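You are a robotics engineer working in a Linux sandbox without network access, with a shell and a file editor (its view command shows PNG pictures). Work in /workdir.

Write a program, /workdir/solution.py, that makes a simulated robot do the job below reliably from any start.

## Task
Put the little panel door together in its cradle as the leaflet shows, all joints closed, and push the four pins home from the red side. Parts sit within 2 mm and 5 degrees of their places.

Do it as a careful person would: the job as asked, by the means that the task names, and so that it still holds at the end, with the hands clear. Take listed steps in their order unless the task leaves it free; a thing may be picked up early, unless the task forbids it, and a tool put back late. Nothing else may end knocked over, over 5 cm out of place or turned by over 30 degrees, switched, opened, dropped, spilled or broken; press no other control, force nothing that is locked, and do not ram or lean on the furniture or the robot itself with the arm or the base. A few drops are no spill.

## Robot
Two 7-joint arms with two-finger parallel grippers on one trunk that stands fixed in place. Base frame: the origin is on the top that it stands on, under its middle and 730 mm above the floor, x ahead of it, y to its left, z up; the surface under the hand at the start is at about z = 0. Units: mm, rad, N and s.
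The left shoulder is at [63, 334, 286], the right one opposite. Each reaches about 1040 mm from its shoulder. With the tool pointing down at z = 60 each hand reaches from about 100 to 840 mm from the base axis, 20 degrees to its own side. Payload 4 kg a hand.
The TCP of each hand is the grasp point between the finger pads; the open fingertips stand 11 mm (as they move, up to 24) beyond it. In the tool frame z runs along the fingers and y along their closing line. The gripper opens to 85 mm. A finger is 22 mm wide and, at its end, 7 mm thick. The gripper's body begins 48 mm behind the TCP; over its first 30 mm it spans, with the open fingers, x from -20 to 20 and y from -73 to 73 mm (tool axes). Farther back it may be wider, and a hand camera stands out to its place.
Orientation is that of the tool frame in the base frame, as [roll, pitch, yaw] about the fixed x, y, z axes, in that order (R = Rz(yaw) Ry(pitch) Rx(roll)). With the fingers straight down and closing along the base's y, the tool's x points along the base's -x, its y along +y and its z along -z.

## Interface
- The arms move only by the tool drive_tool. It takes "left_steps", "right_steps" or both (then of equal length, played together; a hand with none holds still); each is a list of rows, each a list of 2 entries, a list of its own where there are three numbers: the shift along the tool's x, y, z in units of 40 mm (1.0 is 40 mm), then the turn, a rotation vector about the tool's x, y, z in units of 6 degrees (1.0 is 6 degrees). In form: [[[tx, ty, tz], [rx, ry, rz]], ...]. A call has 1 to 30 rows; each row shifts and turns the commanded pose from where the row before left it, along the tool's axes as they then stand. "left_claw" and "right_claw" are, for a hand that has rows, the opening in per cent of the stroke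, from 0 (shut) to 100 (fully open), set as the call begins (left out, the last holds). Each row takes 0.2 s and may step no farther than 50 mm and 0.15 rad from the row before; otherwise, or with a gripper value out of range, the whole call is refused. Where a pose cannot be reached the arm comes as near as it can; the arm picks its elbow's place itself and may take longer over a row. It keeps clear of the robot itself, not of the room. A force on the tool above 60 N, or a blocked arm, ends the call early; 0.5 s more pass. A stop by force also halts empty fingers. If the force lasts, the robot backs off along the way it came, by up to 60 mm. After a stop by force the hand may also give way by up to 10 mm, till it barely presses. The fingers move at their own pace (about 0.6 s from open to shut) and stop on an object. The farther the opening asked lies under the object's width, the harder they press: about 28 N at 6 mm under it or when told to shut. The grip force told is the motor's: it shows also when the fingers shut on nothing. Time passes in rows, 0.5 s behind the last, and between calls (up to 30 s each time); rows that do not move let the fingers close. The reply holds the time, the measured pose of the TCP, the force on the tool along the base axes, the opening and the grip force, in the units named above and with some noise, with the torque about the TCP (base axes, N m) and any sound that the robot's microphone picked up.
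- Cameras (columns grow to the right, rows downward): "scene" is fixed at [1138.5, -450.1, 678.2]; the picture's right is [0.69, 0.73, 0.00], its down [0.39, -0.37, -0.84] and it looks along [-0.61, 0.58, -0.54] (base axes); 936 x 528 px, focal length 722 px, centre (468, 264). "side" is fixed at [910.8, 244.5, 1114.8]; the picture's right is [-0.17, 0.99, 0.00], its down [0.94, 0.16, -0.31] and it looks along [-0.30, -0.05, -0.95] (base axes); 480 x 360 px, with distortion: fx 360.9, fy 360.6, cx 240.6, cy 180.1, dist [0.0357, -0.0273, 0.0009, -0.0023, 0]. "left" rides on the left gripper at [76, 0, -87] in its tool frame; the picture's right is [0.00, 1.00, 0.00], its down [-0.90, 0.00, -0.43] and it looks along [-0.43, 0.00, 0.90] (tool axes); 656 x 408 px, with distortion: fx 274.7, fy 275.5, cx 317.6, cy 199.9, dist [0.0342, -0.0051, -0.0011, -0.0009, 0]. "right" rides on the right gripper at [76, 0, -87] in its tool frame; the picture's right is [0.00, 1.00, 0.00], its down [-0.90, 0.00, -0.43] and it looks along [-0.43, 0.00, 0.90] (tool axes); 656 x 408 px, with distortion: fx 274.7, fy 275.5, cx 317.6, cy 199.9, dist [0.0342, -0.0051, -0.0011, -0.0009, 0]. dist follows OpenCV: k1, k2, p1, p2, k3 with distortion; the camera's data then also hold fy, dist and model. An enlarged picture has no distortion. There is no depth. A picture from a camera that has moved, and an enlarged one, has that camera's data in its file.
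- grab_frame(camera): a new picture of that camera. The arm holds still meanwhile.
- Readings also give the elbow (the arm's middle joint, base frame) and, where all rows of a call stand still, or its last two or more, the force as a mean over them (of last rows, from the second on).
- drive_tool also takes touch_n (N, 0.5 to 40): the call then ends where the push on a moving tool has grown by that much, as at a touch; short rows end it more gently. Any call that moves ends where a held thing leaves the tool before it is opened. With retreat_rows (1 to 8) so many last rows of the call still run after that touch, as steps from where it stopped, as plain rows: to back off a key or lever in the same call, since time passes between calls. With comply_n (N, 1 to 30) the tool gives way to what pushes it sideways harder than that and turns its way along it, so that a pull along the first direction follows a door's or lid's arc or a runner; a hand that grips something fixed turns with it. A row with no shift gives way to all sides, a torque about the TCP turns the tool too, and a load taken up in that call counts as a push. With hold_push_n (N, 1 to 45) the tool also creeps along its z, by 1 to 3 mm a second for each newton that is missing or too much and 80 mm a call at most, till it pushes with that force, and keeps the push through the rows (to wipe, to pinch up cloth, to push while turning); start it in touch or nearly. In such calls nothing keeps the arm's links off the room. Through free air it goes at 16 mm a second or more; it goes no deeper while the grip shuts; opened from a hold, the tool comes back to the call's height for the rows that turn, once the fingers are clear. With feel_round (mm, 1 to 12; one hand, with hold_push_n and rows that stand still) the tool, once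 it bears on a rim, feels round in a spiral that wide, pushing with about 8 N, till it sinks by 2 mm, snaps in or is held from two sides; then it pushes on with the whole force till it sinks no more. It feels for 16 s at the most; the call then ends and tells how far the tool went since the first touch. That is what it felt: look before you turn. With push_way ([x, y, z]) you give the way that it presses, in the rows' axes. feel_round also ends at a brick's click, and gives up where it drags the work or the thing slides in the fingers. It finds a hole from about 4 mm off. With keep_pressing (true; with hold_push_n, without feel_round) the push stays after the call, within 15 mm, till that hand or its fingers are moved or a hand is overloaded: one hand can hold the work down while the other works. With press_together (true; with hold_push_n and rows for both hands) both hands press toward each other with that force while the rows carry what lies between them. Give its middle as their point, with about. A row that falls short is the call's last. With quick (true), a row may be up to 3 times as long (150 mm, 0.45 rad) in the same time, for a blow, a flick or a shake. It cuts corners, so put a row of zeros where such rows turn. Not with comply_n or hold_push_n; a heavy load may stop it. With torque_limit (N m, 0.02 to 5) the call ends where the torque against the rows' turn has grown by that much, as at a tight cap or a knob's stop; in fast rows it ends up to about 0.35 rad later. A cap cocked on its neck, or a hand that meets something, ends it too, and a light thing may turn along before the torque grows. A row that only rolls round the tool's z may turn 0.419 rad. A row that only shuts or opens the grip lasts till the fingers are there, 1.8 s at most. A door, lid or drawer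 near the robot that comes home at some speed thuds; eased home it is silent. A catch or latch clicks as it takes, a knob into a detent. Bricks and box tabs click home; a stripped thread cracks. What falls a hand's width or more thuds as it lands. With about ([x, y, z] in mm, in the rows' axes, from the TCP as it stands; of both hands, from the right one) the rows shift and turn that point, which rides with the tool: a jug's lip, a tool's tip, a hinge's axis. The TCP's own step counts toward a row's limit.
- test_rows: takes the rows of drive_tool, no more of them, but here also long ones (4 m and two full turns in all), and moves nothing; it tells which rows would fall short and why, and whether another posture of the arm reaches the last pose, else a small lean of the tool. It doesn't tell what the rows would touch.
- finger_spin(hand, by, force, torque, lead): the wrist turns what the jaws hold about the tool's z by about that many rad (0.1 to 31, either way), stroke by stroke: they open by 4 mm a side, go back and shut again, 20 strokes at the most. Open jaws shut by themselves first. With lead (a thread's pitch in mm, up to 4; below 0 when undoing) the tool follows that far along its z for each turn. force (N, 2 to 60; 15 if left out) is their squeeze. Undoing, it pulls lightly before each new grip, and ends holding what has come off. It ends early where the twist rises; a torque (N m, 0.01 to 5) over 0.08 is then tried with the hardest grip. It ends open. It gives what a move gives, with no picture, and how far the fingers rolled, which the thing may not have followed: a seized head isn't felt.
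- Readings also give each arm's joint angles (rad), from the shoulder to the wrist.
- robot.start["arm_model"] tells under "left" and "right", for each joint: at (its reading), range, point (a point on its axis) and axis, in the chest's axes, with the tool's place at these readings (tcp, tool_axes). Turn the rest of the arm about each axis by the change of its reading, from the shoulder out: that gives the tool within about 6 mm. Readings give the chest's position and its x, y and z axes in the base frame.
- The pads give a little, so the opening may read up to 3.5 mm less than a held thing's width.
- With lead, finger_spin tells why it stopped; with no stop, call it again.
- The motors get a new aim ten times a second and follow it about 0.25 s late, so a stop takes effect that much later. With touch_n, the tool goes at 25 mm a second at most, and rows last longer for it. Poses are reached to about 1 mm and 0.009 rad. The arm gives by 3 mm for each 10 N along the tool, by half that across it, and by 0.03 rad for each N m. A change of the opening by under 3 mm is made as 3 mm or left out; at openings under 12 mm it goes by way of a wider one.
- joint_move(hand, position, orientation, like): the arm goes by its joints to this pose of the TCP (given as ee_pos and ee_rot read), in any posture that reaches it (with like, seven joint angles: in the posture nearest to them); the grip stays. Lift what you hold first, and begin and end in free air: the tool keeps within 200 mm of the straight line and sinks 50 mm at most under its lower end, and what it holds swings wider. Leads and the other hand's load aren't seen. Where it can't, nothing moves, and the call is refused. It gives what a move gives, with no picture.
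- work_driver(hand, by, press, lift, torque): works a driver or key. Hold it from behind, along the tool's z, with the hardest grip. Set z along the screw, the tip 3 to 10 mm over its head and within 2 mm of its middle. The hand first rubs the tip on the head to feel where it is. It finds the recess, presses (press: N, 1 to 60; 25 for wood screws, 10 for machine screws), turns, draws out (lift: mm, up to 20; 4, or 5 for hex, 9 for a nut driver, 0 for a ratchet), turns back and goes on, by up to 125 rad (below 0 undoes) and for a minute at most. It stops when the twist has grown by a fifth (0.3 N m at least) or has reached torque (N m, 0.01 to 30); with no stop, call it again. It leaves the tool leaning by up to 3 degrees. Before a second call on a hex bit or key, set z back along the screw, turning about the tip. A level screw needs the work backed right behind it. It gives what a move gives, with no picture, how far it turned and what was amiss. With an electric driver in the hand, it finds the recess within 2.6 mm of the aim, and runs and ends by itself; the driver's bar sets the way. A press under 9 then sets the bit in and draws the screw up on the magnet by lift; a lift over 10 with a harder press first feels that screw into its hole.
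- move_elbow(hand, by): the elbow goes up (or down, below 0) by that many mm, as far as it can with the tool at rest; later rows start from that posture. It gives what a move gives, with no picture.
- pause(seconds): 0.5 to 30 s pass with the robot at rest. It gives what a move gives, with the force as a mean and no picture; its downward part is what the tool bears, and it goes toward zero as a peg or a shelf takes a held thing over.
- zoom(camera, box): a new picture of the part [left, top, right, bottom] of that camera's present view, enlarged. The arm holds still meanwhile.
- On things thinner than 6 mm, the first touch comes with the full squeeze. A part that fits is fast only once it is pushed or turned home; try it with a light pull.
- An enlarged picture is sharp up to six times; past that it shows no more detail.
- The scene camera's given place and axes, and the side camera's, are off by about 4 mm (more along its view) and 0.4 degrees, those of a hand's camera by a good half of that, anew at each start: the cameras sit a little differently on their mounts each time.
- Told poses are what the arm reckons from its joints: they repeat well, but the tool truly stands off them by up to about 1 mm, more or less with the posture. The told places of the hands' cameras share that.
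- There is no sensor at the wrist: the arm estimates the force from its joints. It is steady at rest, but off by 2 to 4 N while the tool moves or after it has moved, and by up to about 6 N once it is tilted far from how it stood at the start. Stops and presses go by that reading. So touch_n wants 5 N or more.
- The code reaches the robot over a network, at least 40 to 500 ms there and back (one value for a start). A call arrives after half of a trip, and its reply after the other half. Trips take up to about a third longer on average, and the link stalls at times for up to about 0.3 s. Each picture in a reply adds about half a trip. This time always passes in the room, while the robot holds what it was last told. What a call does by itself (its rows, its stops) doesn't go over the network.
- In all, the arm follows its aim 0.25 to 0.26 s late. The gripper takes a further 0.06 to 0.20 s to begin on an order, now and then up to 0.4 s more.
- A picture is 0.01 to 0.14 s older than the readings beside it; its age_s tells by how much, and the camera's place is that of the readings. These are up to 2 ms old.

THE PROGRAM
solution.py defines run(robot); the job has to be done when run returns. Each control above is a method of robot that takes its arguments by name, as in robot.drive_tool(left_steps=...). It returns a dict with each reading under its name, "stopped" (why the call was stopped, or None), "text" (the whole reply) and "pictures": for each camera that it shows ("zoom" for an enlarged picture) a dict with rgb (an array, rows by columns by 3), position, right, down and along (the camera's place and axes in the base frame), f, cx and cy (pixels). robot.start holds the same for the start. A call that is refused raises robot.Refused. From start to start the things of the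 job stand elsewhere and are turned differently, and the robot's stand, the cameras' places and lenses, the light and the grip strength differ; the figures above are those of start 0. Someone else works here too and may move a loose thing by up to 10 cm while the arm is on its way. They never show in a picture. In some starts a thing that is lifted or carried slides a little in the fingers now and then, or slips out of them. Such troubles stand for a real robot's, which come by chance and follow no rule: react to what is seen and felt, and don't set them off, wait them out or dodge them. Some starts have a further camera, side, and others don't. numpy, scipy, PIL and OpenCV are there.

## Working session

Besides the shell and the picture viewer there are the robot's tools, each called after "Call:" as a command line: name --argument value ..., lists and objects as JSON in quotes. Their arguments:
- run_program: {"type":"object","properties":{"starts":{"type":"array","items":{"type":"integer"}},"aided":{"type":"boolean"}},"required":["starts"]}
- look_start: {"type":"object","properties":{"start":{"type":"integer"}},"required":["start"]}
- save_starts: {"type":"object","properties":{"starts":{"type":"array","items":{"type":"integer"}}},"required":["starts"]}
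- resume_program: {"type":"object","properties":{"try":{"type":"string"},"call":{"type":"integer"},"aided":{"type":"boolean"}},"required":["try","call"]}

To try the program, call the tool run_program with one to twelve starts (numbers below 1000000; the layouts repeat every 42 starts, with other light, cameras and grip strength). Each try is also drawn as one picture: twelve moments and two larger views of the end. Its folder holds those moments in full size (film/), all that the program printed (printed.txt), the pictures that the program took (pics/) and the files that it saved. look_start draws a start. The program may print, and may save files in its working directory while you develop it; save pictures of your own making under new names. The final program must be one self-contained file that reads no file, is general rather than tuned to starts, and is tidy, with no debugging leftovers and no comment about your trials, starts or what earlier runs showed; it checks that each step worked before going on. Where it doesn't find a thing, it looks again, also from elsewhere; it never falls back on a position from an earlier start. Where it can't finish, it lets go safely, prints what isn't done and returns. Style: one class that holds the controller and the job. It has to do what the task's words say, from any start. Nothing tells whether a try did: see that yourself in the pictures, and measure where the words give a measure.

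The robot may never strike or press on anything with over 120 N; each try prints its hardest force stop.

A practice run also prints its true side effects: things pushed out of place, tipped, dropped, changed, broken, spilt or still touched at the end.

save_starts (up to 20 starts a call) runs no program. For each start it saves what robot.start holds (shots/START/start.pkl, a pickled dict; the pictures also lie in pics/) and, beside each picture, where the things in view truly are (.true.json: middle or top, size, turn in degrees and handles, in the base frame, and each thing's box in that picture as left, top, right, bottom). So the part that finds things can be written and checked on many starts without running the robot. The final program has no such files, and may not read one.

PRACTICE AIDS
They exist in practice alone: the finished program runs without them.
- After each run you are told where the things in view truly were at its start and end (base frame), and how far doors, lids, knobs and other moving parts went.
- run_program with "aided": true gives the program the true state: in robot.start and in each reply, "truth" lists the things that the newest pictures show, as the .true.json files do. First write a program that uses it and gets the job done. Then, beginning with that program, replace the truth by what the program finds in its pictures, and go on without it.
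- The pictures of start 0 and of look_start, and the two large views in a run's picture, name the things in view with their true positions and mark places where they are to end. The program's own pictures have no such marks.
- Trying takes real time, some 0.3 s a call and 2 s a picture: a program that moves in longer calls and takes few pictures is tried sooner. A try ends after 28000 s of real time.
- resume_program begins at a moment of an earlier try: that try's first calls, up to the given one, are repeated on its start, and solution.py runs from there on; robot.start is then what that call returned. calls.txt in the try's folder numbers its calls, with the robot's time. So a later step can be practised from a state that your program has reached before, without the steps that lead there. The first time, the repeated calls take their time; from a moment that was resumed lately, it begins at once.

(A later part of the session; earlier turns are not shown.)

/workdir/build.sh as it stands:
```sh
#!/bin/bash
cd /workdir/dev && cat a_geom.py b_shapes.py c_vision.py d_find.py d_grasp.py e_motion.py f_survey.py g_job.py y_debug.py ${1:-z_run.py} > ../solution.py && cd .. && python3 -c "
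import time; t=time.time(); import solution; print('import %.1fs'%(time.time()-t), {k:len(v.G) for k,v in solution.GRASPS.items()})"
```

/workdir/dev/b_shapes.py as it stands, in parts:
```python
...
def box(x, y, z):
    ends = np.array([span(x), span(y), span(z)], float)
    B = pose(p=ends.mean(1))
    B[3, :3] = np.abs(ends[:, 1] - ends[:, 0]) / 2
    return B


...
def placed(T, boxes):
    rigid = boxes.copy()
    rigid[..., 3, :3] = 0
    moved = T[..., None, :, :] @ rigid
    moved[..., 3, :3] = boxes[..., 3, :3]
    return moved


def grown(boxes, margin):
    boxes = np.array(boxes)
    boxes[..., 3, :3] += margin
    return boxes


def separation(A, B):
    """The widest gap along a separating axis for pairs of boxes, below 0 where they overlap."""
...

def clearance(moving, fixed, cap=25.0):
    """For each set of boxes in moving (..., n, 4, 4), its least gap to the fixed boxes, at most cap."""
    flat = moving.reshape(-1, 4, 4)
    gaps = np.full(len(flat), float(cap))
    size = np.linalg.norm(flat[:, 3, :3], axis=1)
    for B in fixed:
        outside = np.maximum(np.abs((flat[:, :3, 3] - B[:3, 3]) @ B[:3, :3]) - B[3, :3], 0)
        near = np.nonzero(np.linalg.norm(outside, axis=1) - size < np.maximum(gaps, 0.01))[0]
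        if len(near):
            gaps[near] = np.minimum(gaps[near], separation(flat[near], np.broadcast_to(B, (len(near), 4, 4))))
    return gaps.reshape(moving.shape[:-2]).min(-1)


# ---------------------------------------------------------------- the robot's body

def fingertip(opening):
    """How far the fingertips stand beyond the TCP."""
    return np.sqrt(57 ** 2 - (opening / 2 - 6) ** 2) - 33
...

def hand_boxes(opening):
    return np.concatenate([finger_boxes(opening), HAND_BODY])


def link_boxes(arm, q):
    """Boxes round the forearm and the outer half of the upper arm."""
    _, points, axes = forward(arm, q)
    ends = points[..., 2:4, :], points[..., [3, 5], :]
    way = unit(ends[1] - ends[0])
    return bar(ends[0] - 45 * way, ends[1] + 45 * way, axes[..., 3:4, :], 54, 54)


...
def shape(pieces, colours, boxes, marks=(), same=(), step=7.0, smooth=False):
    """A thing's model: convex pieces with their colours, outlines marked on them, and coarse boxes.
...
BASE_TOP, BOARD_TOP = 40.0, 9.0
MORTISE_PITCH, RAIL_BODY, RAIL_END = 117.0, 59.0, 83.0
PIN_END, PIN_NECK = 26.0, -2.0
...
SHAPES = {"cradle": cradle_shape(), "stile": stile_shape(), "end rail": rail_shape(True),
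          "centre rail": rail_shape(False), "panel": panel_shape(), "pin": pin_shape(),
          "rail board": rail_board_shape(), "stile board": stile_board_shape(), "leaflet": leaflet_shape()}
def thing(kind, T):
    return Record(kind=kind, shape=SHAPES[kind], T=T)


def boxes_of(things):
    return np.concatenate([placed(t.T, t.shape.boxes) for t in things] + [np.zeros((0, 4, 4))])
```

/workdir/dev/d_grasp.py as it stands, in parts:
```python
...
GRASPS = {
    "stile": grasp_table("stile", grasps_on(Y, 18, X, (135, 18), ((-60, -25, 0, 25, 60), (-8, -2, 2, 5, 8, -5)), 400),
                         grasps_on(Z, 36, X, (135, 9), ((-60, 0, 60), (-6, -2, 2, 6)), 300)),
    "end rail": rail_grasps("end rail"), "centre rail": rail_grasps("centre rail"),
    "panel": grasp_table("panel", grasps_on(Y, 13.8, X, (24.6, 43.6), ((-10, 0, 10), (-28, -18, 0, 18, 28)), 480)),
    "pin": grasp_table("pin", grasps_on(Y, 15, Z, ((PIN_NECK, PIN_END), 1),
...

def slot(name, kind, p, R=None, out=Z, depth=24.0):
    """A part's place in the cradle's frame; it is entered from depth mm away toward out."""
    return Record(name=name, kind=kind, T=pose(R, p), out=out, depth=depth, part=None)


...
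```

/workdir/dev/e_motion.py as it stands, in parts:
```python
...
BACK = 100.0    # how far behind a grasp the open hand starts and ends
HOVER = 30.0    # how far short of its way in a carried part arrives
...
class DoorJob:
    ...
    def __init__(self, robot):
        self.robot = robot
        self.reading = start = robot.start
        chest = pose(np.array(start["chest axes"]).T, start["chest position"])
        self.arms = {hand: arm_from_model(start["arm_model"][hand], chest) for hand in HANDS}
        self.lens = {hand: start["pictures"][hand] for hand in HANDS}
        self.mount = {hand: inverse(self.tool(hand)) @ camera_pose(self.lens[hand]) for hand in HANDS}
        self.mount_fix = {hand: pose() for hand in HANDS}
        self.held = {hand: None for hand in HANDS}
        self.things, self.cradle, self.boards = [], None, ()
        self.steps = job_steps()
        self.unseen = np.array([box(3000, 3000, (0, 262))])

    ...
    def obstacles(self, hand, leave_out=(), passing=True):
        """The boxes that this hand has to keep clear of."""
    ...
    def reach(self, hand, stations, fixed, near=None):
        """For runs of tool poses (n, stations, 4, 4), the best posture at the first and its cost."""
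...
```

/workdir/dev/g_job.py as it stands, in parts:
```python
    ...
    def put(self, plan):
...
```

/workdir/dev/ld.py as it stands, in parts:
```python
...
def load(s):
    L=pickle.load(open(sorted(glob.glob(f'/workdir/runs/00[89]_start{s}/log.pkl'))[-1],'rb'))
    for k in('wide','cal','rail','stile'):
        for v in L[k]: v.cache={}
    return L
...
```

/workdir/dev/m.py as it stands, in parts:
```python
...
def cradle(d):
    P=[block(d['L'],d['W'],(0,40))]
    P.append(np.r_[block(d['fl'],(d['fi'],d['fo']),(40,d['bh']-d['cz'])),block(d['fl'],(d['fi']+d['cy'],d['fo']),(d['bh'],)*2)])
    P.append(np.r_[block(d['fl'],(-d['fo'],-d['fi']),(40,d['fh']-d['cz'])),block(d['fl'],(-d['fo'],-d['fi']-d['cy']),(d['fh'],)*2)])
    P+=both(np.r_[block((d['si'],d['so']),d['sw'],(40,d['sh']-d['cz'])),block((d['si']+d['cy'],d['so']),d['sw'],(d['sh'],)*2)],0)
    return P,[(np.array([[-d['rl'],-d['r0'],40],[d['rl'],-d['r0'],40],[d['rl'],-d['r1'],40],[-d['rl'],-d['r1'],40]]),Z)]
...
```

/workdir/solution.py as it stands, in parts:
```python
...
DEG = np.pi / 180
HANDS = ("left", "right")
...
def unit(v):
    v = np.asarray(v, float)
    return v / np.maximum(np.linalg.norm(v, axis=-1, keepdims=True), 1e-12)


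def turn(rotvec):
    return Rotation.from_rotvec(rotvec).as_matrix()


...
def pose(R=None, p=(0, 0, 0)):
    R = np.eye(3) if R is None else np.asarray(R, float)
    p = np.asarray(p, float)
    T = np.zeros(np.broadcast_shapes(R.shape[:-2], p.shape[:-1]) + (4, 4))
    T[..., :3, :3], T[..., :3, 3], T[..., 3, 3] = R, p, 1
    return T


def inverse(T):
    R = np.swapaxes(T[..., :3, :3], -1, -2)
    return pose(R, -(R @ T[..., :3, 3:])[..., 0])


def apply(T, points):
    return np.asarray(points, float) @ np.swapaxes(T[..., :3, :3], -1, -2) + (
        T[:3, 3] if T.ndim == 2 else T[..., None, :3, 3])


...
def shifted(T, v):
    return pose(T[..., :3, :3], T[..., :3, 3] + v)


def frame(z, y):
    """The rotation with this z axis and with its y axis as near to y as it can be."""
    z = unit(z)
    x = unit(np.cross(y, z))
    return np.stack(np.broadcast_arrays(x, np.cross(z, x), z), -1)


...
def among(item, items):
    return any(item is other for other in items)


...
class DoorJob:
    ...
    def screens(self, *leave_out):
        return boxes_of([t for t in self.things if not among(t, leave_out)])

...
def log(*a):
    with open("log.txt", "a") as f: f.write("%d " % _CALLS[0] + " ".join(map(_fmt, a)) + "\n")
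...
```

```bash
cd /workdir; ls runs; ls runs/011_start3; cat runs/011_start3/log.txt | cut -c1-220 | head -120
```

```text
002_start0
004_start1
005_start3
006_start3
007_start2
007_start9
008_start19
008_start2
008_start3
008_start9
009_start0
009_start1
009_start11
009_start12
009_start14
009_start16
009_start22
009_start6
009_start7
009_start8
010_start3
011_start3
calls.txt
ck_103.pkl
ck_144.pkl
ck_189.pkl
ck_66.pkl
film
film.png
hover_070.pkl
hover_107.pkl
hover_150.pkl
inspect_057.pkl
inspect_061.pkl
inspect_066.pkl
log.txt
o_082_sight.jpg
o_086_sight.jpg
o_121_sight.jpg
o_125_sight.jpg
o_164_sight.jpg
o_168_sight.jpg
pics
printed.txt
rails_049.pkl
s_099_bottom_stile.jpg
s_140_centre_rail.jpg
s_185_second_end_rail.jpg
sight_082.pkl
sight_086.pkl
sight_121.pkl
sight_125.pkl
sight_164.pkl
sight_168.pkl
solution.py
9 cradle left 0.79 15.46
9 leaflet left 0.64 7.47
9 rail board left 0.71 12.44
14 stile board right 0.80 9.13
20 calibrated right (0.82 0.52) [-0.1 -1.1 0.7]
37 calibrated left (0.81 0.53) [-0.4 1.5 -0.0]
49 panel 0.63
49 panel 0.62
51 rail end rail [367.8 528.4 14.1] 0.17 ((0 0.73 1.00) (0 0.80 1.00) (2 0.11 0.50))
54 rail end rail [368.0 528.6 13.8] 1.15 ((0 0.74 1.00) (0 0.79 1.00) (0 0.96 0.90) (0 1.43 0.70) (1 0.61 1.00) (2 0.10 0.50))
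57 rail end rail [368.2 529.0 13.8] 1.21 ((0 0.72 1.00) (0 0.75 1.00) (0 0.94 0.90) (0 1.03 1.00) (0 1.06 1.00) (0 1.34 0.70) (1 0.63 1.00) (2 0.09 0.50))
59 rail end rail [402.2 384.8 18.8] 0.50 ((0 0.64 1.00) (0 1.58 1.00) (1 0.40 0.50))
61 rail end rail [402.3 384.9 18.7] 1.34 ((0 0.64 1.00) (0 0.96 1.00) (0 1.18 1.00) (0 1.57 1.00) (1 0.40 0.50) (2 0.07 1.00))
63 rail centre rail [485.1 606.5 17.6] 0.92 ((0 0.03 1.00) (0 0.03 1.00) (1 0.37 1.00))
66 rail centre rail [485.1 606.4 17.8] 2.19 ((0 0.03 1.00) (0 0.04 1.00) (0 0.04 1.00) (1 0.38 1.00) (2 0.68 1.00))
66 CHECKPOINT survey 150.60
66 PLAN bottom stile left 4.60 (1.80 0.00 2.80 12.00 2.00) [-0.0 -0.0 -1.0] [-0.0 0.0 -1.0] 150.60
70 hover stile [0.4 1.4 2.6][0.2 0.4 -0.0] 0.95 221.10
75 at grasp True [-0.4 0.1 -0.1][0.0 -0.3 0.0] [0.8 0.7 0.1] 41
76 closed 18.00 25.70 [0.8 0.5 0.1]
77 lifted 18.00 [0.6 1.3 -1.9]
82 sight [0.0 0.6 -1.0][-0.2 -0.1 -0.1] (0.87 191.04) [0.2 0.4 -0.4][0.0 -0.0 -0.1] (0.74 160.55)
86 sight [-0.1 0.1 -0.1][-0.0 -0.1 -0.0] (0.88 190.89) [-0.2 -0.3 0.3][0.0 0.0 0.0] (0.77 164.01)
90   in [0.3 -1.0 24.0] [-0.8 0.6 0.4] 
91   in [-0.6 -0.1 21.2] [-1.5 -0.1 0.2] 
92   in [0.5 -0.2 18.2] [-2.5 0.7 0.5] 
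93   in [0.4 -0.5 15.2] [-2.8 1.3 -0.5] 
94   in [0.4 -0.1 12.0] [-3.0 0.7 -0.4] 
95   in [-0.2 -0.1 10.3] [-3.8 2.1 2.5] 
96   in [-0.8 -0.5 7.5] [-4.6 2.2 2.1] 
97   in [-0.9 -0.5 6.6] [-4.2 4.0 7.3] 
98   in [-0.9 -0.5 6.5] [-3.4 6.1 13.1] 
99   in [-1.0 -0.5 6.4] [-2.6 8.0 18.9] 
103 CHECKPOINT bottom stile 199.30
103 PLAN centre rail left 4.24 (0.29 3.53 0.42 2.16 12.00) [0.4 -0.8 -0.4] [0.5 0.0 -0.9] 199.30
107 hover centre rail [-0.1 0.3 -0.2][0.6 -1.0 0.2] 0.89 122.05
112 at grasp True [0.2 0.2 0.5][-0.1 -0.4 -0.2] [2.4 2.8 -0.3] 45
113 closed 36.00 25.80 [1.0 2.6 2.4]
114 lifted 36.00 [2.1 2.0 -0.3]
121 sight [3.3 0.6 -1.4][-0.0 0.6 -0.1] (0.78 74.50) [-0.1 -0.7 -0.1][-0.0 -0.0 -0.0] (0.76 519.43)
125 sight [0.1 0.3 -0.0][-0.1 0.2 0.0] (0.78 74.60) [0.0 0.3 0.1][0.0 -0.0 -0.0] (0.74 485.19)
129   in [0.2 -0.2 24.1] [-0.3 -0.3 0.9] 
130   in [-0.4 0.4 20.8] [-0.5 0.3 1.3] 
131   in [-0.2 -0.0 18.0] [-0.5 0.2 0.7] 
132   in [0.1 -0.4 15.0] [-1.3 0.1 0.0] 
133   in [-0.1 0.4 11.9] [0.0 -1.4 0.9] 
134   in [-0.2 0.5 9.2] [-0.5 -0.7 -0.3] 
135   in [0.7 0.3 5.6] [-0.6 -1.3 0.3] 
136   in [0.3 0.6 3.3] [0.9 -2.3 1.2] 
137   in [-0.3 0.1 -0.5] [0.9 -0.9 1.7] 
138   in [-0.4 -0.1 -0.6] [1.2 0.9 8.5] 
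139   in [-0.5 -0.4 -0.8] [1.6 0.0 14.1] 
140   in [-0.2 -1.0 -0.9] [0.2 0.3 18.5] 
144 CHECKPOINT centre rail 253.20
144 PLAN second end rail right 4.19 (2.42 1.73 0.04 3.14 12.00) [0.2 0.7 -0.7] [0.7 -0.0 -0.7] 253.20
150 hover end rail [-0.7 -1.3 -0.4][0.1 0.0 0.1] 0.89 116.77
155 at grasp True [-1.1 -0.6 -0.6][-0.0 -0.1 0.1] [0.5 -0.7 0.5] 45
156 closed 36.00 29.30 [0.3 -1.3 0.7]
157 lifted 36.00 [0.8 -1.5 1.0]
164 sight [-1.7 0.6 -0.7][-0.3 -0.1 0.2] (0.73 107.33) [-1.5 -1.1 -0.5][-0.0 -0.2 0.1] (0.79 423.42)
168 sight [0.1 0.1 -0.3][0.1 0.1 0.1] (0.74 107.60) [0.1 0.1 -0.2][-0.0 -0.0 0.1] (0.79 420.57)
172   in [0.3 -0.0 24.2] [-0.8 -0.2 -0.1] 
173   in [0.1 -0.0 20.8] [-0.8 0.4 -0.8] 
174   in [0.1 -0.0 17.7] [0.1 -0.6 -0.7] 
175   in [-0.2 -0.3 14.3] [-0.0 -0.2 -0.4] 
176   in [-0.2 -0.1 11.5] [0.4 -0.5 -0.0] 
177   in [0.0 -0.1 8.3] [0.4 -0.9 -0.3] 
178   in [0.0 -0.2 5.2] [0.1 -1.0 0.2] 
179   in [0.0 -0.2 2.1] [-1.0 -0.5 0.3] 
180   in [0.3 -0.1 -0.6] [-1.1 -1.6 0.4] 
181   in [0.5 0.0 -0.8] [-1.7 -1.0 4.2] 
182   in [0.7 0.0 -0.9] [-2.4 -0.3 7.4] 
183   in [0.8 -0.2 -0.8] [-3.2 0.3 10.6] 
184   in [1.0 -0.6 -1.0] [-3.5 0.3 13.3] 
185   in [1.0 -1.2 -1.1] [-5.0 1.3 16.3] 
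189 CHECKPOINT second end rail 314.10
```

View /workdir/start0/pics/000_scene.png

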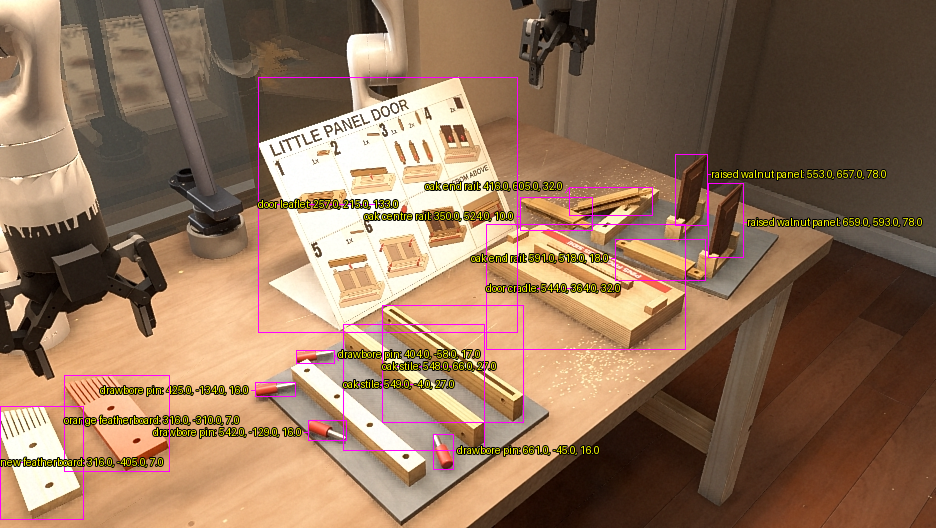

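```bash
cd /workdir && cat mont.py dev/v7.py dev/lg.sh dev/ld.py dev/p1.py; ls runs/011_start3/pics | head -80; cat runs/011_start3/calls.txt | sed -n 66,104p | cut -c1-200
```

```text
import sys
from PIL import Image, ImageDraw
out=sys.argv[1]; cols=int(sys.argv[2]); fs=sys.argv[3:]
ims=[Image.open(f).convert('RGB') for f in fs]
w,h=ims[0].size
sc=min(1,1970/(w*cols)); w,h=int(w*sc),int(h*sc)
W=Image.new('RGB',(w*cols,h*((len(ims)+cols-1)//cols)))
for i,(im,f) in enumerate(zip(ims,fs)):
    im=im.resize((w,h)); ImageDraw.Draw(im).text((3,3),f.split('/')[-1],fill=(0,255,255))
    W.paste(im,((i%cols)*w,(i//cols)*h))
W.save(out)
import sys,pickle,json,glob; sys.path.insert(0,'/workdir')
from solution import *
np.set_printoptions(precision=2,suppress=True)
NO=np.zeros((0,4,4))
v,kind,T,door,tool=pickle.load(open('sight_086.pkl','rb'))
for f in sorted(glob.glob('pics/*.json')):
    d=json.load(open(f)); im=cv2.imread(f[:-5]+'.png')
    if im is not None and im.shape[1]==936 and 'zoom' in f: break
print(f,d); d['rgb']=im[...,::-1].copy(); s=view_of(d,None,pose(),NO)
c=thing('cradle',door[0][1]); st=thing('stile',c.T@pose(p=(0,0,58))); T0=c.T
fit([c,st],[s],NO,freedom(6,.5)); fit([c,st],[s],NO,freedom(2,.5)); s.T=T0@inverse(c.T)@s.T; st.T=T0@inverse(c.T)@st.T; c.T=T0
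tl=shifted(tool,T0[:3,:3]@np.array([-.9,-.5,6.5-27]))
im=cv2.resize(s.rgb,None,fx=3,fy=3,interpolation=cv2.INTER_CUBIC)
def dot(u,col): cv2.circle(im,tuple(np.round((u*3+1)*8).astype(int)),14,col,-1,cv2.LINE_AA,3)
for u in outline(s,st,NO).uv: dot(u,(0,255,255))
for sg in(1,-1):
    for u in project(s,apply(tl,block(11,(sg*9,sg*16),(24-38,24))))[0]: dot(u,(255,0,0))
cv2.imwrite('/workdir/pics/a.png',im[600:1300,1100:1800,::-1])
#!/bin/bash
d=$(ls -d /workdir/runs/*_start$1 | tail -1); echo $d; cut -c1-${3:-220} $d/log.txt | grep -Ev "${2:-^XXX}"
import pickle,sys,glob,time
exec(''.join(open('/workdir/dev/'+f).read() for f in ('a_geom.py','b_shapes.py','c_vision.py','d_find.py')))
sys.path.insert(0,'/workdir/dev'); from sheet import sheet
np.set_printoptions(precision=2,suppress=True,linewidth=170)
STARTS=[0,1,2,3,6,7,8,9,11,12,14,16,19,22]
def load(s):
    L=pickle.load(open(sorted(glob.glob(f'/workdir/runs/00[89]_start{s}/log.pkl'))[-1],'rb'))
    for k in('wide','cal','rail','stile'):
        for v in L[k]: v.cache={}
    return L
KIND={'door cradle':'cradle','oak stile':'stile','drawbore pin':'pin','oak end rail':'end rail','oak centre rail':'centre rail','raised walnut panel':'panel','door leaflet':'leaflet','rail and panel board':'rail board','stile and pin board':'stile board'}
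def truth(L,kind): return [t for t in L['truth'].values() if KIND.get(t['name'])==kind]
def standing(L,kind):
    t=truth(L,kind)[0]; return thing(kind,pose(turn(Z*t['yaw']*DEG),t['centre'][:2]+[0]))
def overlay(v,things,extra=()):
    im=v.rgb.copy()
    for k,t in enumerate(things):
        line=outline(v,t,boxes_of([o for o in list(things)+list(extra) if o is not t]))
        col={'end rail':(0,255,255),'centre rail':(255,0,255),'pin':(0,255,0),'stile':(0,255,255),'panel':(255,255,0)}.get(t.kind,(60,60,255))
        for u in line.uv: cv2.circle(im,tuple(np.round(u*8).astype(int)),6,col,-1,cv2.LINE_AA,3)
    return im
def show(views,things,cols=3,out='/workdir/pics/a.png',maxw=1970): sheet([overlay(v,things) for v in views],out,cols,maxw=maxw)
def eul(T): return Rotation.from_matrix(T[:3,:3]).as_euler('xyz',degrees=True)
NO=np.zeros((0,4,4))
def calibrated(s):
    L=load(s); L['fix']={}
    for h,kind in(('left','cradle'),('right','stile board')):
        c=standing(L,kind); fix=L['fix'][h]=calibrate(c,[v for v in L['cal'] if v.hand==h],NO); L[kind]=c
        for v in L['wide']+L['rail']+L['stile']+L['cal']:
            if v.hand==h: v.T=v.told@fix
    return L
import sys,pickle,time; sys.path.insert(0,'/workdir')
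from solution import *
import solution; solution.log=lambda *a: print(*map(solution._fmt,a)); log=solution.log
def offline(s):
    j=DoorJob(Record(start=pickle.load(open(f'/workdir/shots/{s}/start.pkl','rb'))))
    j.things=[thing(k,T) for w in('rail','stile') for k,T in pickle.load(open(f'/workdir/dev/found_{w}_{s}.pkl','rb'))]
    j.cradle=j.things[0]; j.boards=j.things[1],j.things[3]; j.unseen=np.array([box(3000,3000,(0,45))]); return j
if __name__=='__main__':
  for s in map(int,sys.argv[1:]):
    j=offline(s); print('start',s)
    for step in j.steps:
        while places:=[p for p in step if not p.part]:
            t0=time.time(); parts=[t for t in j.things if not among(t,j.door())]
            if places[0].kind.endswith('rail') and parts:
                rails=[t for t in parts if t.kind.endswith('rail')]
                if not any(t.kind==p.kind for t in rails for p in places) and rails: rails[0].kind=places[0].kind; rails[0].shape=SHAPES[places[0].kind]
            plans=[pl for part in parts if any(p.kind==part.kind for p in places) for pl in j.plans_for(part,[p for p in places if p.kind==part.kind])]
            if not plans:
                place=places[0]; part=next((t for t in parts if t.kind==place.kind),None) or thing(place.kind,pose()); log('  NONE',place.name,part.T[:3,3])
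                if not among(part,j.things): j.things.append(part)
            else:
                p=min(plans,key=lambda p:p.cost); part,place=p.part,p.place
                log('  ',place.name,p.hand[0],p.cost,np.array(p.terms),'w%d tilt %.0f %.0f'%(p.width,np.arccos(-p.take[2,2])/DEG,np.arccos(np.clip(-p.put[2,2],-1,1))/DEG),'%.0fs'%(time.time()-t0))
            part.T=j.home(place); place.part=part
000_left.json
000_left.png
000_right.json
000_right.png
000_scene.json
000_scene.png
000_side.json
000_side.png
006_zoom.json
006_zoom.png
009_zoom.json
009_zoom.png
011_zoom.json
011_zoom.png
015_zoom.json
015_zoom.png
018_zoom.json
018_zoom.png
020_zoom.json
020_zoom.png
023_zoom.json
023_zoom.png
026_zoom.json
026_zoom.png
029_zoom.json
029_zoom.png
031_zoom.json
031_zoom.png
034_zoom.json
034_zoom.png
036_zoom.json
036_zoom.png
039_zoom.json
039_zoom.png
043_zoom.json
043_zoom.png
046_zoom.json
046_zoom.png
049_zoom.json
049_zoom.png
052_zoom.json
052_zoom.png
054_zoom.json
054_zoom.png
056_zoom.json
056_zoom.png
059_zoom.json
059_zoom.png
061_zoom.json
061_zoom.png
064_zoom.json
064_zoom.png
067_zoom.json
067_zoom.png
070_zoom.json
070_zoom.png
074_zoom.json
074_zoom.png
076_zoom.json
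076_zoom.png
079_zoom.json
079_zoom.png
081_zoom.json
081_zoom.png
085_zoom.json
085_zoom.png
090_zoom.json
090_zoom.png
103_zoom.json
103_zoom.png
108_zoom.json
108_zoom.png
123_zoom.json
123_zoom.png
131_zoom.json
131_zoom.png
147_zoom.json
147_zoom.png
151_zoom.json
151_zoom.png
66 150.7 s zoom
67 153.0 s joint_move
68 161.7 s joint_move
69 162.7 s drive_tool
70 162.7 s zoom
71 164.0 s drive_tool
72 165.6 s drive_tool
73 166.3 s drive_tool
74 167.1 s drive_tool
75 169.5 s drive_tool
76 171.0 s drive_tool
77 173.0 s drive_tool
78 177.1 s joint_move
79 178.0 s drive_tool
80 178.8 s drive_tool
81 179.6 s drive_tool
82 179.7 s zoom
83 180.5 s drive_tool
84 181.3 s drive_tool
85 182.1 s drive_tool
86 182.1 s zoom
87 183.0 s drive_tool
88 183.8 s drive_tool
89 184.5 s drive_tool
90 185.5 s drive_tool
91 186.5 s drive_tool
92 187.5 s drive_tool
93 188.4 s drive_tool
94 189.4 s drive_tool
95 190.4 s drive_tool
96 191.3 s drive_tool
97 192.5 s drive_tool
98 193.5 s drive_tool
99 194.4 s drive_tool
100 194.5 s zoom
101 195.4 s drive_tool
102 197.2 s drive_tool
103 199.3 s drive_tool
104 205.5 s joint_move
```

View /workdir/runs/011_start3/s_099_bottom_stile.jpg

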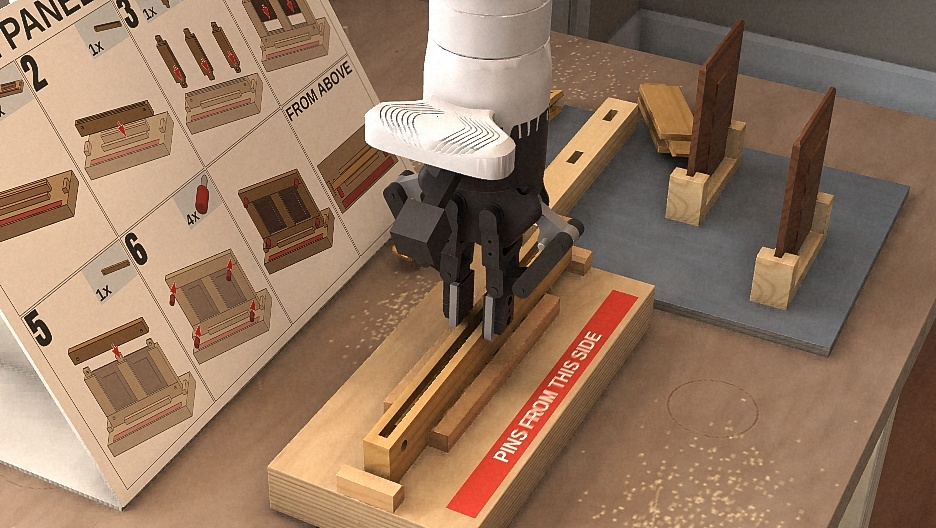

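```bash
cd /workdir && cat lst2.py; python3 - <<'E'
import pickle,glob,json,numpy as np
from scipy.spatial import ConvexHull
np.set_printoptions(precision=0,suppress=True,linewidth=200)
for s in range(28):
    st=pickle.load(open(f'shots/{s}/start.pkl','rb'))
    p=st['pictures']
    T={}
    for f in glob.glob(f'shots/{s}/pics/*.true.json')+glob.glob(f'shots/{s}/*.true.json'):
        d=json.load(open(f))
        for t in (d if isinstance(d,list) else d.get('things',d)): T[(t['name'],tuple(np.round(t.get('centre',t.get('top')))))]=t
    known=('door cradle','oak stile','drawbore pin','oak end rail','oak centre rail','raised walnut panel','door leaflet','rail and panel board','stile and pin board')
    print(s,np.array(p['scene']['position']),round(p['scene']['f']),'side' in p and np.array(p['side']['position']),[(n.split()[-1],[int(x) for x in c[:2]]) for n,c in T if n not in known or 'board' in n or 'cradle' in n])
E
```

```text
import json,glob,sys,pickle
for s in map(int,sys.argv[1:]):
    th={}
    for f in sorted(glob.glob(f'shots/{s}/pics/*.true.json')):
        for t in json.load(open(f))['things']:
            th[(t['name'],tuple(t['centre']))]=t
    st=pickle.load(open(f'shots/{s}/start.pkl','rb'))
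    out=[]
    for k in sorted(th):
        t=th[k]
        n=t['name']
        sh={'door cradle':'CR','door leaflet':'LF','drawbore pin':'p','oak centre rail':'C','oak end rail':'E','oak stile':'S','raised walnut panel':'W'}.get(n)
        if sh: out.append(f"{sh}({','.join(str(int(c)) for c in t['centre'])}|{int(t['yaw'])}|{t['tilt']})")
    print(s,' '.join(out))
0 [1138. -450.  678.] 722 [ 911.  244. 1115.] [('cradle', [544, 364]), ('featherboard', [316, -310]), ('knob', [415, -505]), ('featherboard', [316, -405])]
1 [1154. -676. 1068.] 725 [ 834.  149. 1110.] [('cradle', [586, 140]), ('board', [558, -119]), ('board', [566, 454])]
2 [1219.   99.  714.] 574 [ 746.  -23. 1074.] [('cradle', [454, 11]), ('board', [659, 236]), ('board', [247, -206])]
3 [ 875. -565.  690.] 524 [ 801.  140. 1133.] [('cradle', [510, 180]), ('board', [547, 479]), ('board', [539, -161])]
4 [1365. -600. 1052.] 725 [ 834.  383. 1181.] [('cradle', [594, 182]), ('board', [550, -125]), ('board', [554, 493])]
5 [1141. -820.  914.] 725 [ 800.  191. 1192.] [('cradle', [460, 130]), ('board', [500, -175]), ('featherboard', [266, -460]), ('board', [500, 435]), ('featherboard', [266, -555])]
6 [1010. -138. 1016.] 527 [ 609.  423. 1184.] [('cradle', [600, 197]), ('board', [555, -87]), ('board', [539, 605]), ('featherboard', [316, -360])]
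7 [1033. -488.  856.] 586 [ 820.  277. 1180.] [('cradle', [596, 179]), ('featherboard', [316, -410]), ('board', [550, -125]), ('featherboard', [316, -505])]
8 [ 599. -819.  664.] 707 [ 860.  -32. 1141.] [('cradle', [523, 98]), ('board', [301, -124])]
9 [1067.  605.  932.] 616 [1127.    1. 1401.] [('cradle', [536, 144]), ('board', [550, -125]), ('board', [569, 430])]
10 [ 881. -442.  888.] 528 [ 873.  340. 1108.] [('cradle', [535, 181]), ('board', [569, 487]), ('board', [552, -125])]
11 [1209. -598. 1461.] 725 [ 868.  126. 1035.] [('cradle', [536, 232]), ('board', [542, 479]), ('board', [555, -147])]
12 [1104.  182.  897.] 628 [ 639. -418. 1416.] [('cradle', [462, 2]), ('board', [227, -218]), ('board', [700, 238])]
13 [ 910. -286.  968.] 482 [ 988.  262. 1435.] [('cradle', [583, 179]), ('board', [558, 503]), ('board', [566, -134])]
14 [ 926. -304.  942.] 506 [1060.  291. 1468.] [('cradle', [510, 280]), ('board', [550, 646]), ('board', [567, -36]), ('featherboard', [316, -310])]
15 [1144. -959. 1379.] 725 [ 903.   -5. 1127.] [('cradle', [510, 180]), ('board', [544, -118]), ('featherboard', [316, -410]), ('board', [550, 485])]
16 [1016. -395.  842.] 599 [ 722.  318. 1161.] [('cradle', [574, 162]), ('board', [553, -164]), ('board', [551, 474])]
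17 [1149.  827.  728.] 713 [ 748.  174. 1160.] [('cradle', [592, 175]), ('board', [550, -140]), ('board', [570, 499]), ('featherboard', [316, -410])]
18 [1049. -358. 1004.] 588 [ 610.  -28. 1247.] [('cradle', [567, 235]), ('board', [551, 530]), ('featherboard', [316, -360]), ('featherboard', [316, -455]), ('knob', [415, -555])]
19 [906. 819. 752.] 652 [ 971.  -35. 1418.] [('cradle', [510, 180]), ('board', [539, -142]), ('featherboard', [316, -410]), ('featherboard', [316, -505])]
20 [1033.  720.  862.] 671 [ 965.  129. 1454.] [('cradle', [581, 183]), ('board', [543, -123]), ('featherboard', [316, -410])]
21 [1129. -397.  823.] 493 [ 860.  325. 1101.] [('cradle', [582, 177]), ('board', [557, 483]), ('board', [547, -142])]
22 [1067.  192.  956.] 536 [ 202.  116. 1202.] [('cradle', [495, 9]), ('board', [227, -190])]
23 [1094. -426.  644.] 497 [ 790.  102. 1099.] [('cradle', [510, 180]), ('board', [563, 500]), ('board', [551, -150])]
24 [1087. -479.  767.] 678 [ 835.  227. 1168.] [('cradle', [536, 217]), ('board', [577, -131]), ('featherboard', [316, -410])]
25 [866. 794. 894.] 489 [ 753.  196. 1165.] [('cradle', [589, 199]), ('board', [560, -126]), ('board', [521, 544])]
26 [1037.  836.  696.] 624 [ 872.  216. 1116.] [('cradle', [584, 99]), ('board', [550, -125]), ('featherboard', [316, -410]), ('featherboard', [316, -505])]
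27 [ 993. -417.  800.] 588 [ 878.  318. 1129.] [('cradle', [559, 217]), ('board', [545, -88]), ('board', [554, 577]), ('featherboard', [316, -360])]
```

```bash
cd /workdir && python3 - <<'E'
import re
p='dev/b_shapes.py'; s=open(p).read()
old=s[s.index("def clearance("):s.index("# ---------------------------------------------------------------- the robot's body")]
new='''def clearance(moving, fixed, cap=25.0):
    """For each set of boxes in moving (..., n, 4, 4), its least gap to the fixed boxes, at most cap."""
    flat = moving.reshape(-1, 4, 4)
    gaps = np.full(len(flat), float(cap))
    middles, size = flat[:, :3, 3].copy(), np.linalg.norm(flat[:, 3, :3], axis=1)
    if len(flat):
        low, high = (middles - size[:, None]).min(0), (middles + size[:, None]).max(0)
        fixed = fixed[separation(fixed, np.broadcast_to(box(*zip(low, high)), fixed.shape)) < cap]
    for B in fixed:
        outside = np.maximum(np.abs((middles - B[:3, 3]) @ B[:3, :3]) - B[3, :3], 0)
        near = np.nonzero(np.einsum("nc,nc->n", outside, outside) < (size + np.maximum(gaps, 0.01)) ** 2)[0]
        if len(near):
            gaps[near] = np.minimum(gaps[near], separation(flat[near], np.broadcast_to(B, (len(near), 4, 4))))
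    return gaps.reshape(moving.shape[:-2]).min(-1)


'''
s=s.replace(old,new); open(p,'w').write(s)

p='dev/d_grasp.py'; s=open(p).read()
old=s[s.index("def slot("):]
new='''RESTS_ON = {"stile": (Z, -Z, Y), "end rail": (Y, X, -X), "centre rail": (Y, X), "panel": (), "pin": (Y,)}


def slot(name, kind, p, R=None, out=Z, depth=24.0):
    """A part's place in the cradle's frame; it is entered from depth mm away toward out."""
    return Record(name=name, kind=kind, T=pose(R, p), out=out, depth=depth, part=None)


def job_steps():
    """The leaflet's steps, each with the places that it fills."""
    sides = ((-1, "first"), (1, "second"))
    return [[slot("bottom stile", "stile", (0, 0, 58))],
            [slot("centre rail", "centre rail", (0, 0, 135))]
            + [slot(f"{name} end rail", "end rail", (s * MORTISE_PITCH, 0, 135), turn(np.pi * (s > 0) * Z))
               for s, name in sides],
            [slot(f"{name} panel", "panel", (s * MORTISE_PITCH / 2, 0, 134.8), depth=126) for s, name in sides],
            [slot("top stile", "stile", (0, 0, 212), turn(np.pi * X))],
            *([slot(f"{name} {level} pin", "pin", (s * MORTISE_PITCH, -9 + PIN_NECK, z), frame(-Y, Z), -Y)
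               for s, name in sides] for level, z in (("lower", 64), ("upper", 206)))]
'''
s=s.replace(old,new); open(p,'w').write(s)
E
cat > dev/g_plan.py <<'E'

    # ------------------------------------------------------------ planning

    def placed_parts(self):
        return [place.part for step in self.steps for place in step if place.part]

    def loose_parts(self):
        return [t for t in self.things if t.kind in GRASPS and not among(t, self.placed_parts())]

    def door_frame(self):
        """The frame that the places are given in: the cradle's, till the bottom stile stands in it."""
        first = self.steps[0][0]
        return first.part.T @ inverse(first.T) if first.part else self.cradle.T

    def stop_at(self, place):
        """A place in the door as the end of a leg."""
        door = self.door_frame()
        return Record(T=door @ place.T, out=door[:3, :3] @ place.out * (place.depth + HOVER), place=place, aloft=False)

    def grasps(self, hand, part):
        """The grasps that are open to this hand: the one it has, if it holds the part."""
        hold = self.held[hand]
        if hold and hold.part is part:
            return Record(G=inverse(hold.in_tool)[None], width=np.array([hold.width]), cost=np.zeros(1))
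        return GRASPS[part.kind]

    def access(self, hand, part, stop, costs=None, most=10 ** 4, crowd=NO_BOXES):
        """For each grasp, the best tool pose to take the part at this stop or to leave it there, and its cost.

        The part comes or goes along the vector stop.out; the open hand comes or goes along its own axis.
        Only the most grasps with the least costs so far are weighed.
        """
        table = self.grasps(hand, part)
        costs = table.cost if costs is None else costs
        wanted = np.argsort(costs)[:min(most, np.isfinite(costs).sum())]
        fixed = np.concatenate([self.obstacles(hand, [part], False), crowd])
        poses = (stop.T @ np.array(part.shape.same))[None] @ table.G[wanted, None]
        wrist = poses[..., :3, 3] - self.arms[hand].hand * poses[..., :3, 2]
        possible = (wrist[..., 2] > 50) & (poses[..., 2, 2] < (0.6 if stop.aloft else 0.1))
        possible &= np.linalg.norm(wrist - self.arms[hand].shoulder, axis=-1) < self.arms[hand].upper + self.arms[hand].fore
        cost, posture = np.full(poses.shape[:2], np.inf), np.zeros(poses.shape[:2] + (7,))
        for width in np.unique(table.width[wanted]):
            i, j = np.nonzero(possible & (table.width[wanted] == width)[:, None])
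            shut, wide = hand_boxes(width), hand_boxes(width + 7)
            room = np.full(len(i), 12.0)
            for boxes, back, share, slack in ((wide[[0, 6]], 0, 0, 0), (wide, 0, 0, 0), (shut, 0, 0, 0), (wide, 30, 0, 1),
                                              (wide, 65, 0, 2), (wide, BACK, 0, 12), (shut, 0, 0.3, 0),
                                              (shut, 0, 0.65, 1), (shut, 0, 1, 2)):
                if len(i):
                    tool = shifted(poses[i, j] @ pose(p=-back * Z), share * stop.out)
                    room = np.minimum(room, clearance(placed(tool, boxes), fixed, 12 + slack) - slack)
                    i, j, room = (a[room > self.least_room] for a in (i, j, room))
            if len(i):
                at = poses[i, j]
                posture[i, j], cost[i, j] = self.reach(
                    hand, np.stack([at, at @ pose(p=-BACK * Z), shifted(at, stop.out)], 1), fixed)
                cost[i, j] += 4 * np.exp((0.8 - room) / 1.5) + 0.1 * (12 - room) + self.blindness(hand, stop, at)
                for tool in self.failed[hand]:
                    cost[i, j] += 4 * (np.linalg.norm(apply(at, [0 * Z, -60 * Z, 60 * X]) - apply(tool, [0 * Z, -60 * Z, 60 * X]),
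                                                      axis=-1).max(-1) < 25)
        best = (np.arange(len(wanted)), cost.argmin(1))
        found = Record(hand=hand, stop=stop, cost=np.full(len(costs), np.inf), tool=np.zeros((len(costs), 4, 4)),
                       q=np.zeros((len(costs), 7)))
        found.cost[wanted], found.tool[wanted], found.q[wanted] = cost[best], poses[best], posture[best]
        found.total = table.cost + found.cost
        return found

    def blindness(self, hand, stop, tools):
        """The cost of tool poses from which the camera cannot see the part's leading end go in."""
        if not stop.place:
            return 0.0
        if stop.place.kind in ("stile", "panel"):
            return 1.5 * (1 + tools[:, 2, 2])
        tip = apply(stop.T, (0, 0, -PIN_END if stop.place.kind == "pin" else -RAIL_END))
        p = apply(inverse(tools @ self.mount[hand]), [tip])[:, 0]
        return np.clip((np.abs(np.arctan2(p[:, 1], p[:, 2]) + 5 * DEG) - 22 * DEG) / (10 * DEG), 0, 3)

    def leg(self, part, take, put):
        """The best grasp for one hand's move of the part from one stop to the next."""
        k = (take.total + put.cost).argmin()
        ends = [Record(**vars(end.stop), tool=end.tool[k], q=end.q[k]) for end in (take, put)]
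        return Record(part=part, hand=take.hand, cost=take.total[k] + put.cost[k], take=ends[0], put=ends[1],
                      width=self.grasps(take.hand, part).width[k], terms=(take.total[k] - take.cost[k], take.cost[k], put.cost[k]))

    def stop_of(self, part):
        """Where the part lies, with the way along which it lifts clear of what is round it."""
        fixed = self.screens(part)
        upright = max((s * part.T[:3, k] for k in range(3) for s in (1, -1)), key=lambda axis: axis[2])
        ways = [upright if part.kind == "panel" else Z] + [unit(Z + lean * turn(k * np.pi / 4 * Z) @ X)
                                                           for lean in (0.3, 0.8) for k in range(8)]
        here, rise = clearance(boxes_of([part]), fixed), np.arange(4, 200, 6.0)
        options = []
        for way in ways:
            gaps = clearance(placed(shifted(part.T, rise[:, None] * way), part.shape.boxes), fixed)
            end = next(iter(np.nonzero((gaps > 15) & (rise > 50))[0]), len(rise) - 1)
            options.append((max(min(here, 0) - gaps[:end + 1].min() - 1, 0), rise[end] * way))
        snag, out = min(options, key=lambda option: option[0])
        return Record(T=part.T, out=out, place=None, aloft=False, snag=snag)

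    def rests(self, part):
        """For each way that the part can lie on a board, the stop with the most room round it."""
        form, length = part.shape, X if part.kind == "stile" else Z
        spots = np.array(list(product(range(-100, 101, 20), range(-140, 141, 20), [BOARD_TOP])))
        for board, up, yaw in product(self.boards, RESTS_ON[part.kind], np.arange(12) * 30 * DEG):
            R = turn(yaw * Z) @ frame(up, length).T
            poses = pose(R, spots - (form.corners @ R[2]).min() * Z)
            poses = board.T @ poses[(np.abs(apply(poses, form.corners)[..., :2]) < (128, 158)).all((1, 2))]
            others = np.concatenate([self.screens(part, board), boxes_of([board])[1:]])
            room = clearance(placed(poses, form.boxes), others, 60)
            if room.max(initial=0) > 10:
                best = (room - 0.04 * np.linalg.norm(poses[:, :3, 3], axis=1)).argmax()
                yield Record(T=poses[best], out=55 * Z, place=None, aloft=False)

    def meetings(self, part):
        """Stops in the air where one hand can pass a stile to the other."""
        for ahead, yaw, roll in product((480, 600), np.arange(6) * 30 * DEG, np.arange(8) * 45 * DEG):
            if part.kind == "stile":
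                yield Record(T=pose(turn(yaw * Z) @ turn(roll * X), (ahead, 0, 370)), out=Z, place=None, aloft=True)

    def detours(self, part, takes, puts, stops):
        """Plans in two legs by way of one of the stops."""
        for stop in stops:
            seconds = [self.leg(part, self.access(put.hand, part, stop, put.total, 150), put) for put in puts]
            for second, take in product(sorted(seconds, key=lambda leg: leg.cost)[:2], takes):
                if np.isfinite(second.cost) and not (stop.aloft and take.hand == second.hand):
                    crowd = NO_BOXES
                    if stop.aloft:
                        crowd = grown(np.concatenate([
                            placed(second.take.tool @ pose(p=-np.arange(0, BACK + 1, 50)[:, None] * Z),
                                   hand_boxes(second.width + 45)).reshape(-1, 4, 4),
                            link_boxes(self.arms[second.hand], second.take.q)]), 15)
                    yield [self.leg(part, take, self.access(take.hand, part, stop, take.total, 150, crowd)), second]

    def plan(self, places):
        """The cheapest legs that bring a loose part to one of the places, or None."""
        def cost(legs):
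            return sum(leg.cost for leg in legs) + 3 * getattr(legs[0].take, "snag") + 2 * len(legs)

        parts = [part for part in self.loose_parts() if any(place.kind == part.kind for place in places)]
        for self.least_room in (0.8, -1.5):
            takes, puts, plans = {}, {}, []
            for part in parts:
                stop = self.stop_of(part)
                takes[id(part)] = [take for take in (self.access(hand, part, stop) for hand in HANDS)
                                   if np.isfinite(take.cost).any()]
                if part.kind not in puts:
                    puts[part.kind] = [self.access(hand, part, self.stop_at(place))
                                       for hand, place in product(HANDS, places) if place.kind == part.kind]
                plans += [[self.leg(part, take, put)] for take, put in product(takes[id(part)], puts[part.kind])
                          if take.hand == put.hand]
            for stops, limit in ((self.rests, 11), (self.meetings, 30)):
                for part in parts:
                    if takes[id(part)] and min(map(cost, plans), default=np.inf) > limit:
                        plans += self.detours(part, takes[id(part)], puts[part.kind], stops(part))
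            if np.isfinite(min(map(cost, plans), default=np.inf)):
                return min(plans, key=cost)
        return None
E
sed -i 's/^def hand_boxes/def hand_boxes/; s/^ROOM = /NO_BOXES = np.zeros((0, 4, 4))\nROOM = /; s/for t in things\] + \[np.zeros((0, 4, 4))\])/for t in things] + [NO_BOXES])/' dev/b_shapes.py
sed -i 's/        self.steps = job_steps()/        self.steps = job_steps()\n        self.failed, self.least_room = {hand: [] for hand in HANDS}, 0.8/' dev/e_motion.py
mv dev/g_job.py dev/old_g_job.py; echo "" > dev/h_job.py
sed -i 's/g_job.py/g_plan.py h_job.py/' build.sh; ./build.sh
cat > dev/p1.py <<'E'
import sys,pickle,time; sys.path.insert(0,'/workdir')
from solution import *
import solution; solution.log=lambda *a: print(*map(solution._fmt,a)); log=solution.log
def offline(s):
    j=DoorJob(Record(start=pickle.load(open(f'/workdir/shots/{s}/start.pkl','rb'))))
    j.things=[thing(k,T) for w in('rail','stile') for k,T in pickle.load(open(f'/workdir/dev/found_{w}_{s}.pkl','rb'))]
    j.cradle=j.things[0]; j.boards=[t for t in j.things if 'board' in t.kind]; j.unseen=np.array([box(3000,3000,(0,45))]); return j
def tilt(T): return '%.0f'%(np.arccos(np.clip(-T[2,2],-1,1))/DEG)
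if __name__=='__main__':
  for s in map(int,sys.argv[1:]):
    j=offline(s); print('start',s)
    for step in j.steps:
        while places:=[p for p in step if not p.part]:
            t0=time.time(); parts=j.loose_parts()
            if places[0].kind.endswith('rail') and parts:
                rails=[t for t in parts if t.kind.endswith('rail')]
                if not any(t.kind==p.kind for t in rails for p in places) and rails: rails[0].kind=places[0].kind; rails[0].shape=SHAPES[places[0].kind]
            legs=j.plan(places)
            if not legs:
                place=places[0]; part=next((t for t in parts if t.kind==place.kind),None) or thing(place.kind,pose()); log('  NONE',place.name,part.T[:3,3])
                if not among(part,j.things): j.things.append(part)
            else:
                part,place=legs[-1].part,legs[-1].put.place
                log('  ',place.name,*[x for p in legs for x in('|',p.hand[0],np.array(p.terms),'w%d'%p.width,tilt(p.take.tool),tilt(p.put.tool),'ALOFT'*p.put.aloft)],'%.0fs'%(time.time()-t0))
            part.T=j.stop_at(place).T; place.part=part
E
(python3 dev/p1.py 3 14 > /tmp/p1a.txt 2>&1 & python3 dev/p1.py 0 2 > /tmp/p1b.txt 2>&1; wait); cat /tmp/p1a.txt /tmp/p1b.txt
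```

```text
import 2.0s {'stile': 534, 'end rail': 1042, 'centre rail': 521, 'panel': 104, 'pin': 712}
/workdir/solution.py:1497: RuntimeWarning: invalid value encountered in scalar subtract
  width=self.grasps(take.hand, part).width[k], terms=(take.total[k] - take.cost[k], take.cost[k], put.cost[k]))
start 3
   bottom stile | l [1.8 0.0 2.8] w18 0 0  0s
   centre rail | l [0.9 1.0 1.8] w36 52 45  1s
   second end rail | l [1.4 2.2 1.3] w36 61 30  0s
   first end rail | l [2.4 3.0 1.3] w36 45 45  0s
   first panel | l [0.0 0.0 0.0] w13 0 0  0s
   second panel | l [0.0 0.0 0.0] w13 0 0  0s
   top stile | r [0.1 0.2 0.7] w18 15 15  0s
   second lower pin | l [1.0 1.0 1.8] w15 11 33  1s
   first lower pin | r [1.0 1.5 1.9] w15 13 33  1s
   first upper pin | r [0.3 0.6 0.3] w15 1 90  1s
   second upper pin | r [2.0 2.1 0.8] w52 2 0  | l [0.3 0.6 0.5] w15 0 30  2s
start 14
   bottom stile | r [1.4 0.0 0.0] w18 15 90 ALOFT | l [1.8 0.1 2.8] w18 90 0  1s
   centre rail | l [0.5 2.3 1.3] w36 44 30  1s
   first end rail | l [0.8 1.5 0.7] w36 2 0  | l [0.1 2.9 0.4] w36 60 30  2s
   second end rail | l [0.1 0.2 0.7] w36 5 0  | l [0.1 2.9 1.1] w36 60 30  1s
   first panel | l [0.0 0.0 0.0] w13 0 0  0s
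   second panel | l [0.0 0.0 0.0] w13 0 0  0s
   top stile | l [3.4 7.4 0.0] w36 3 45 ALOFT | r [0.2 0.3 1.1] w18 120 45  4s
   first lower pin | r [1.0 2.4 1.9] w15 17 33  1s
   second lower pin | l [1.0 2.5 2.3] w15 15 33  1s
   first upper pin | r [0.0 3.1 4.6] w15 13 90  1s
   second upper pin | r [4.0 2.1 0.5] w52 5 0  | l [0.3 0.6 0.5] w15 0 15  3s
/workdir/solution.py:1497: RuntimeWarning: invalid value encountered in scalar subtract
  width=self.grasps(take.hand, part).width[k], terms=(take.total[k] - take.cost[k], take.cost[k], put.cost[k]))
start 0
   bottom stile | l [1.8 0.0 2.8] w18 0 0  0s
   second end rail | l [0.3 0.1 0.1] w36 11 75  1s
   centre rail | l [0.1 1.2 0.6] w36 14 75  0s
   first end rail | l [0.7 1.8 1.2] w36 30 60  0s
   first panel | l [0.0 0.0 0.0] w13 0 0  0s
   second panel | l [0.0 0.0 0.0] w13 0 0  0s
   top stile | l [0.0 0.0 0.7] w18 0 0  0s
   first lower pin | l [1.4 1.8 0.6] w15 35 33  1s
   second lower pin | l [2.3 2.3 0.4] w15 40 47  1s
   second upper pin | l [0.3 0.7 0.4] w15 2 0  2s
   first upper pin | l [0.0 3.8 2.2] w15 2 0  1s
start 2
   bottom stile | l [1.8 0.0 2.8] w18 1 0  0s
   centre rail | l [0.7 1.6 0.0] w36 61 30  1s
   first end rail | r [0.2 2.7 1.1] w36 45 45  1s
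   second end rail | l [2.3 1.1 0.0] w36 60 30  0s
   first panel | l [0.0 0.0 0.0] w13 0 0  0s
   second panel | l [0.0 0.0 0.0] w13 0 0  0s
   top stile | l [0.0 0.0 0.7] w18 0 0  0s
   second lower pin | l [2.2 1.2 0.6] w15 24 33  2s
   first lower pin | l [0.1 2.0 0.6] w15 14 0  | l [2.2 1.8 0.6] w15 30 33  7s
   first upper pin | l [2.0 1.1 0.8] w52 2 0  | l [0.3 0.6 0.4] w15 0 15  6s
   second upper pin | l [4.0 3.5 0.5] w52 20 0  | l [0.3 0.6 0.9] w15 0 0  3s
```

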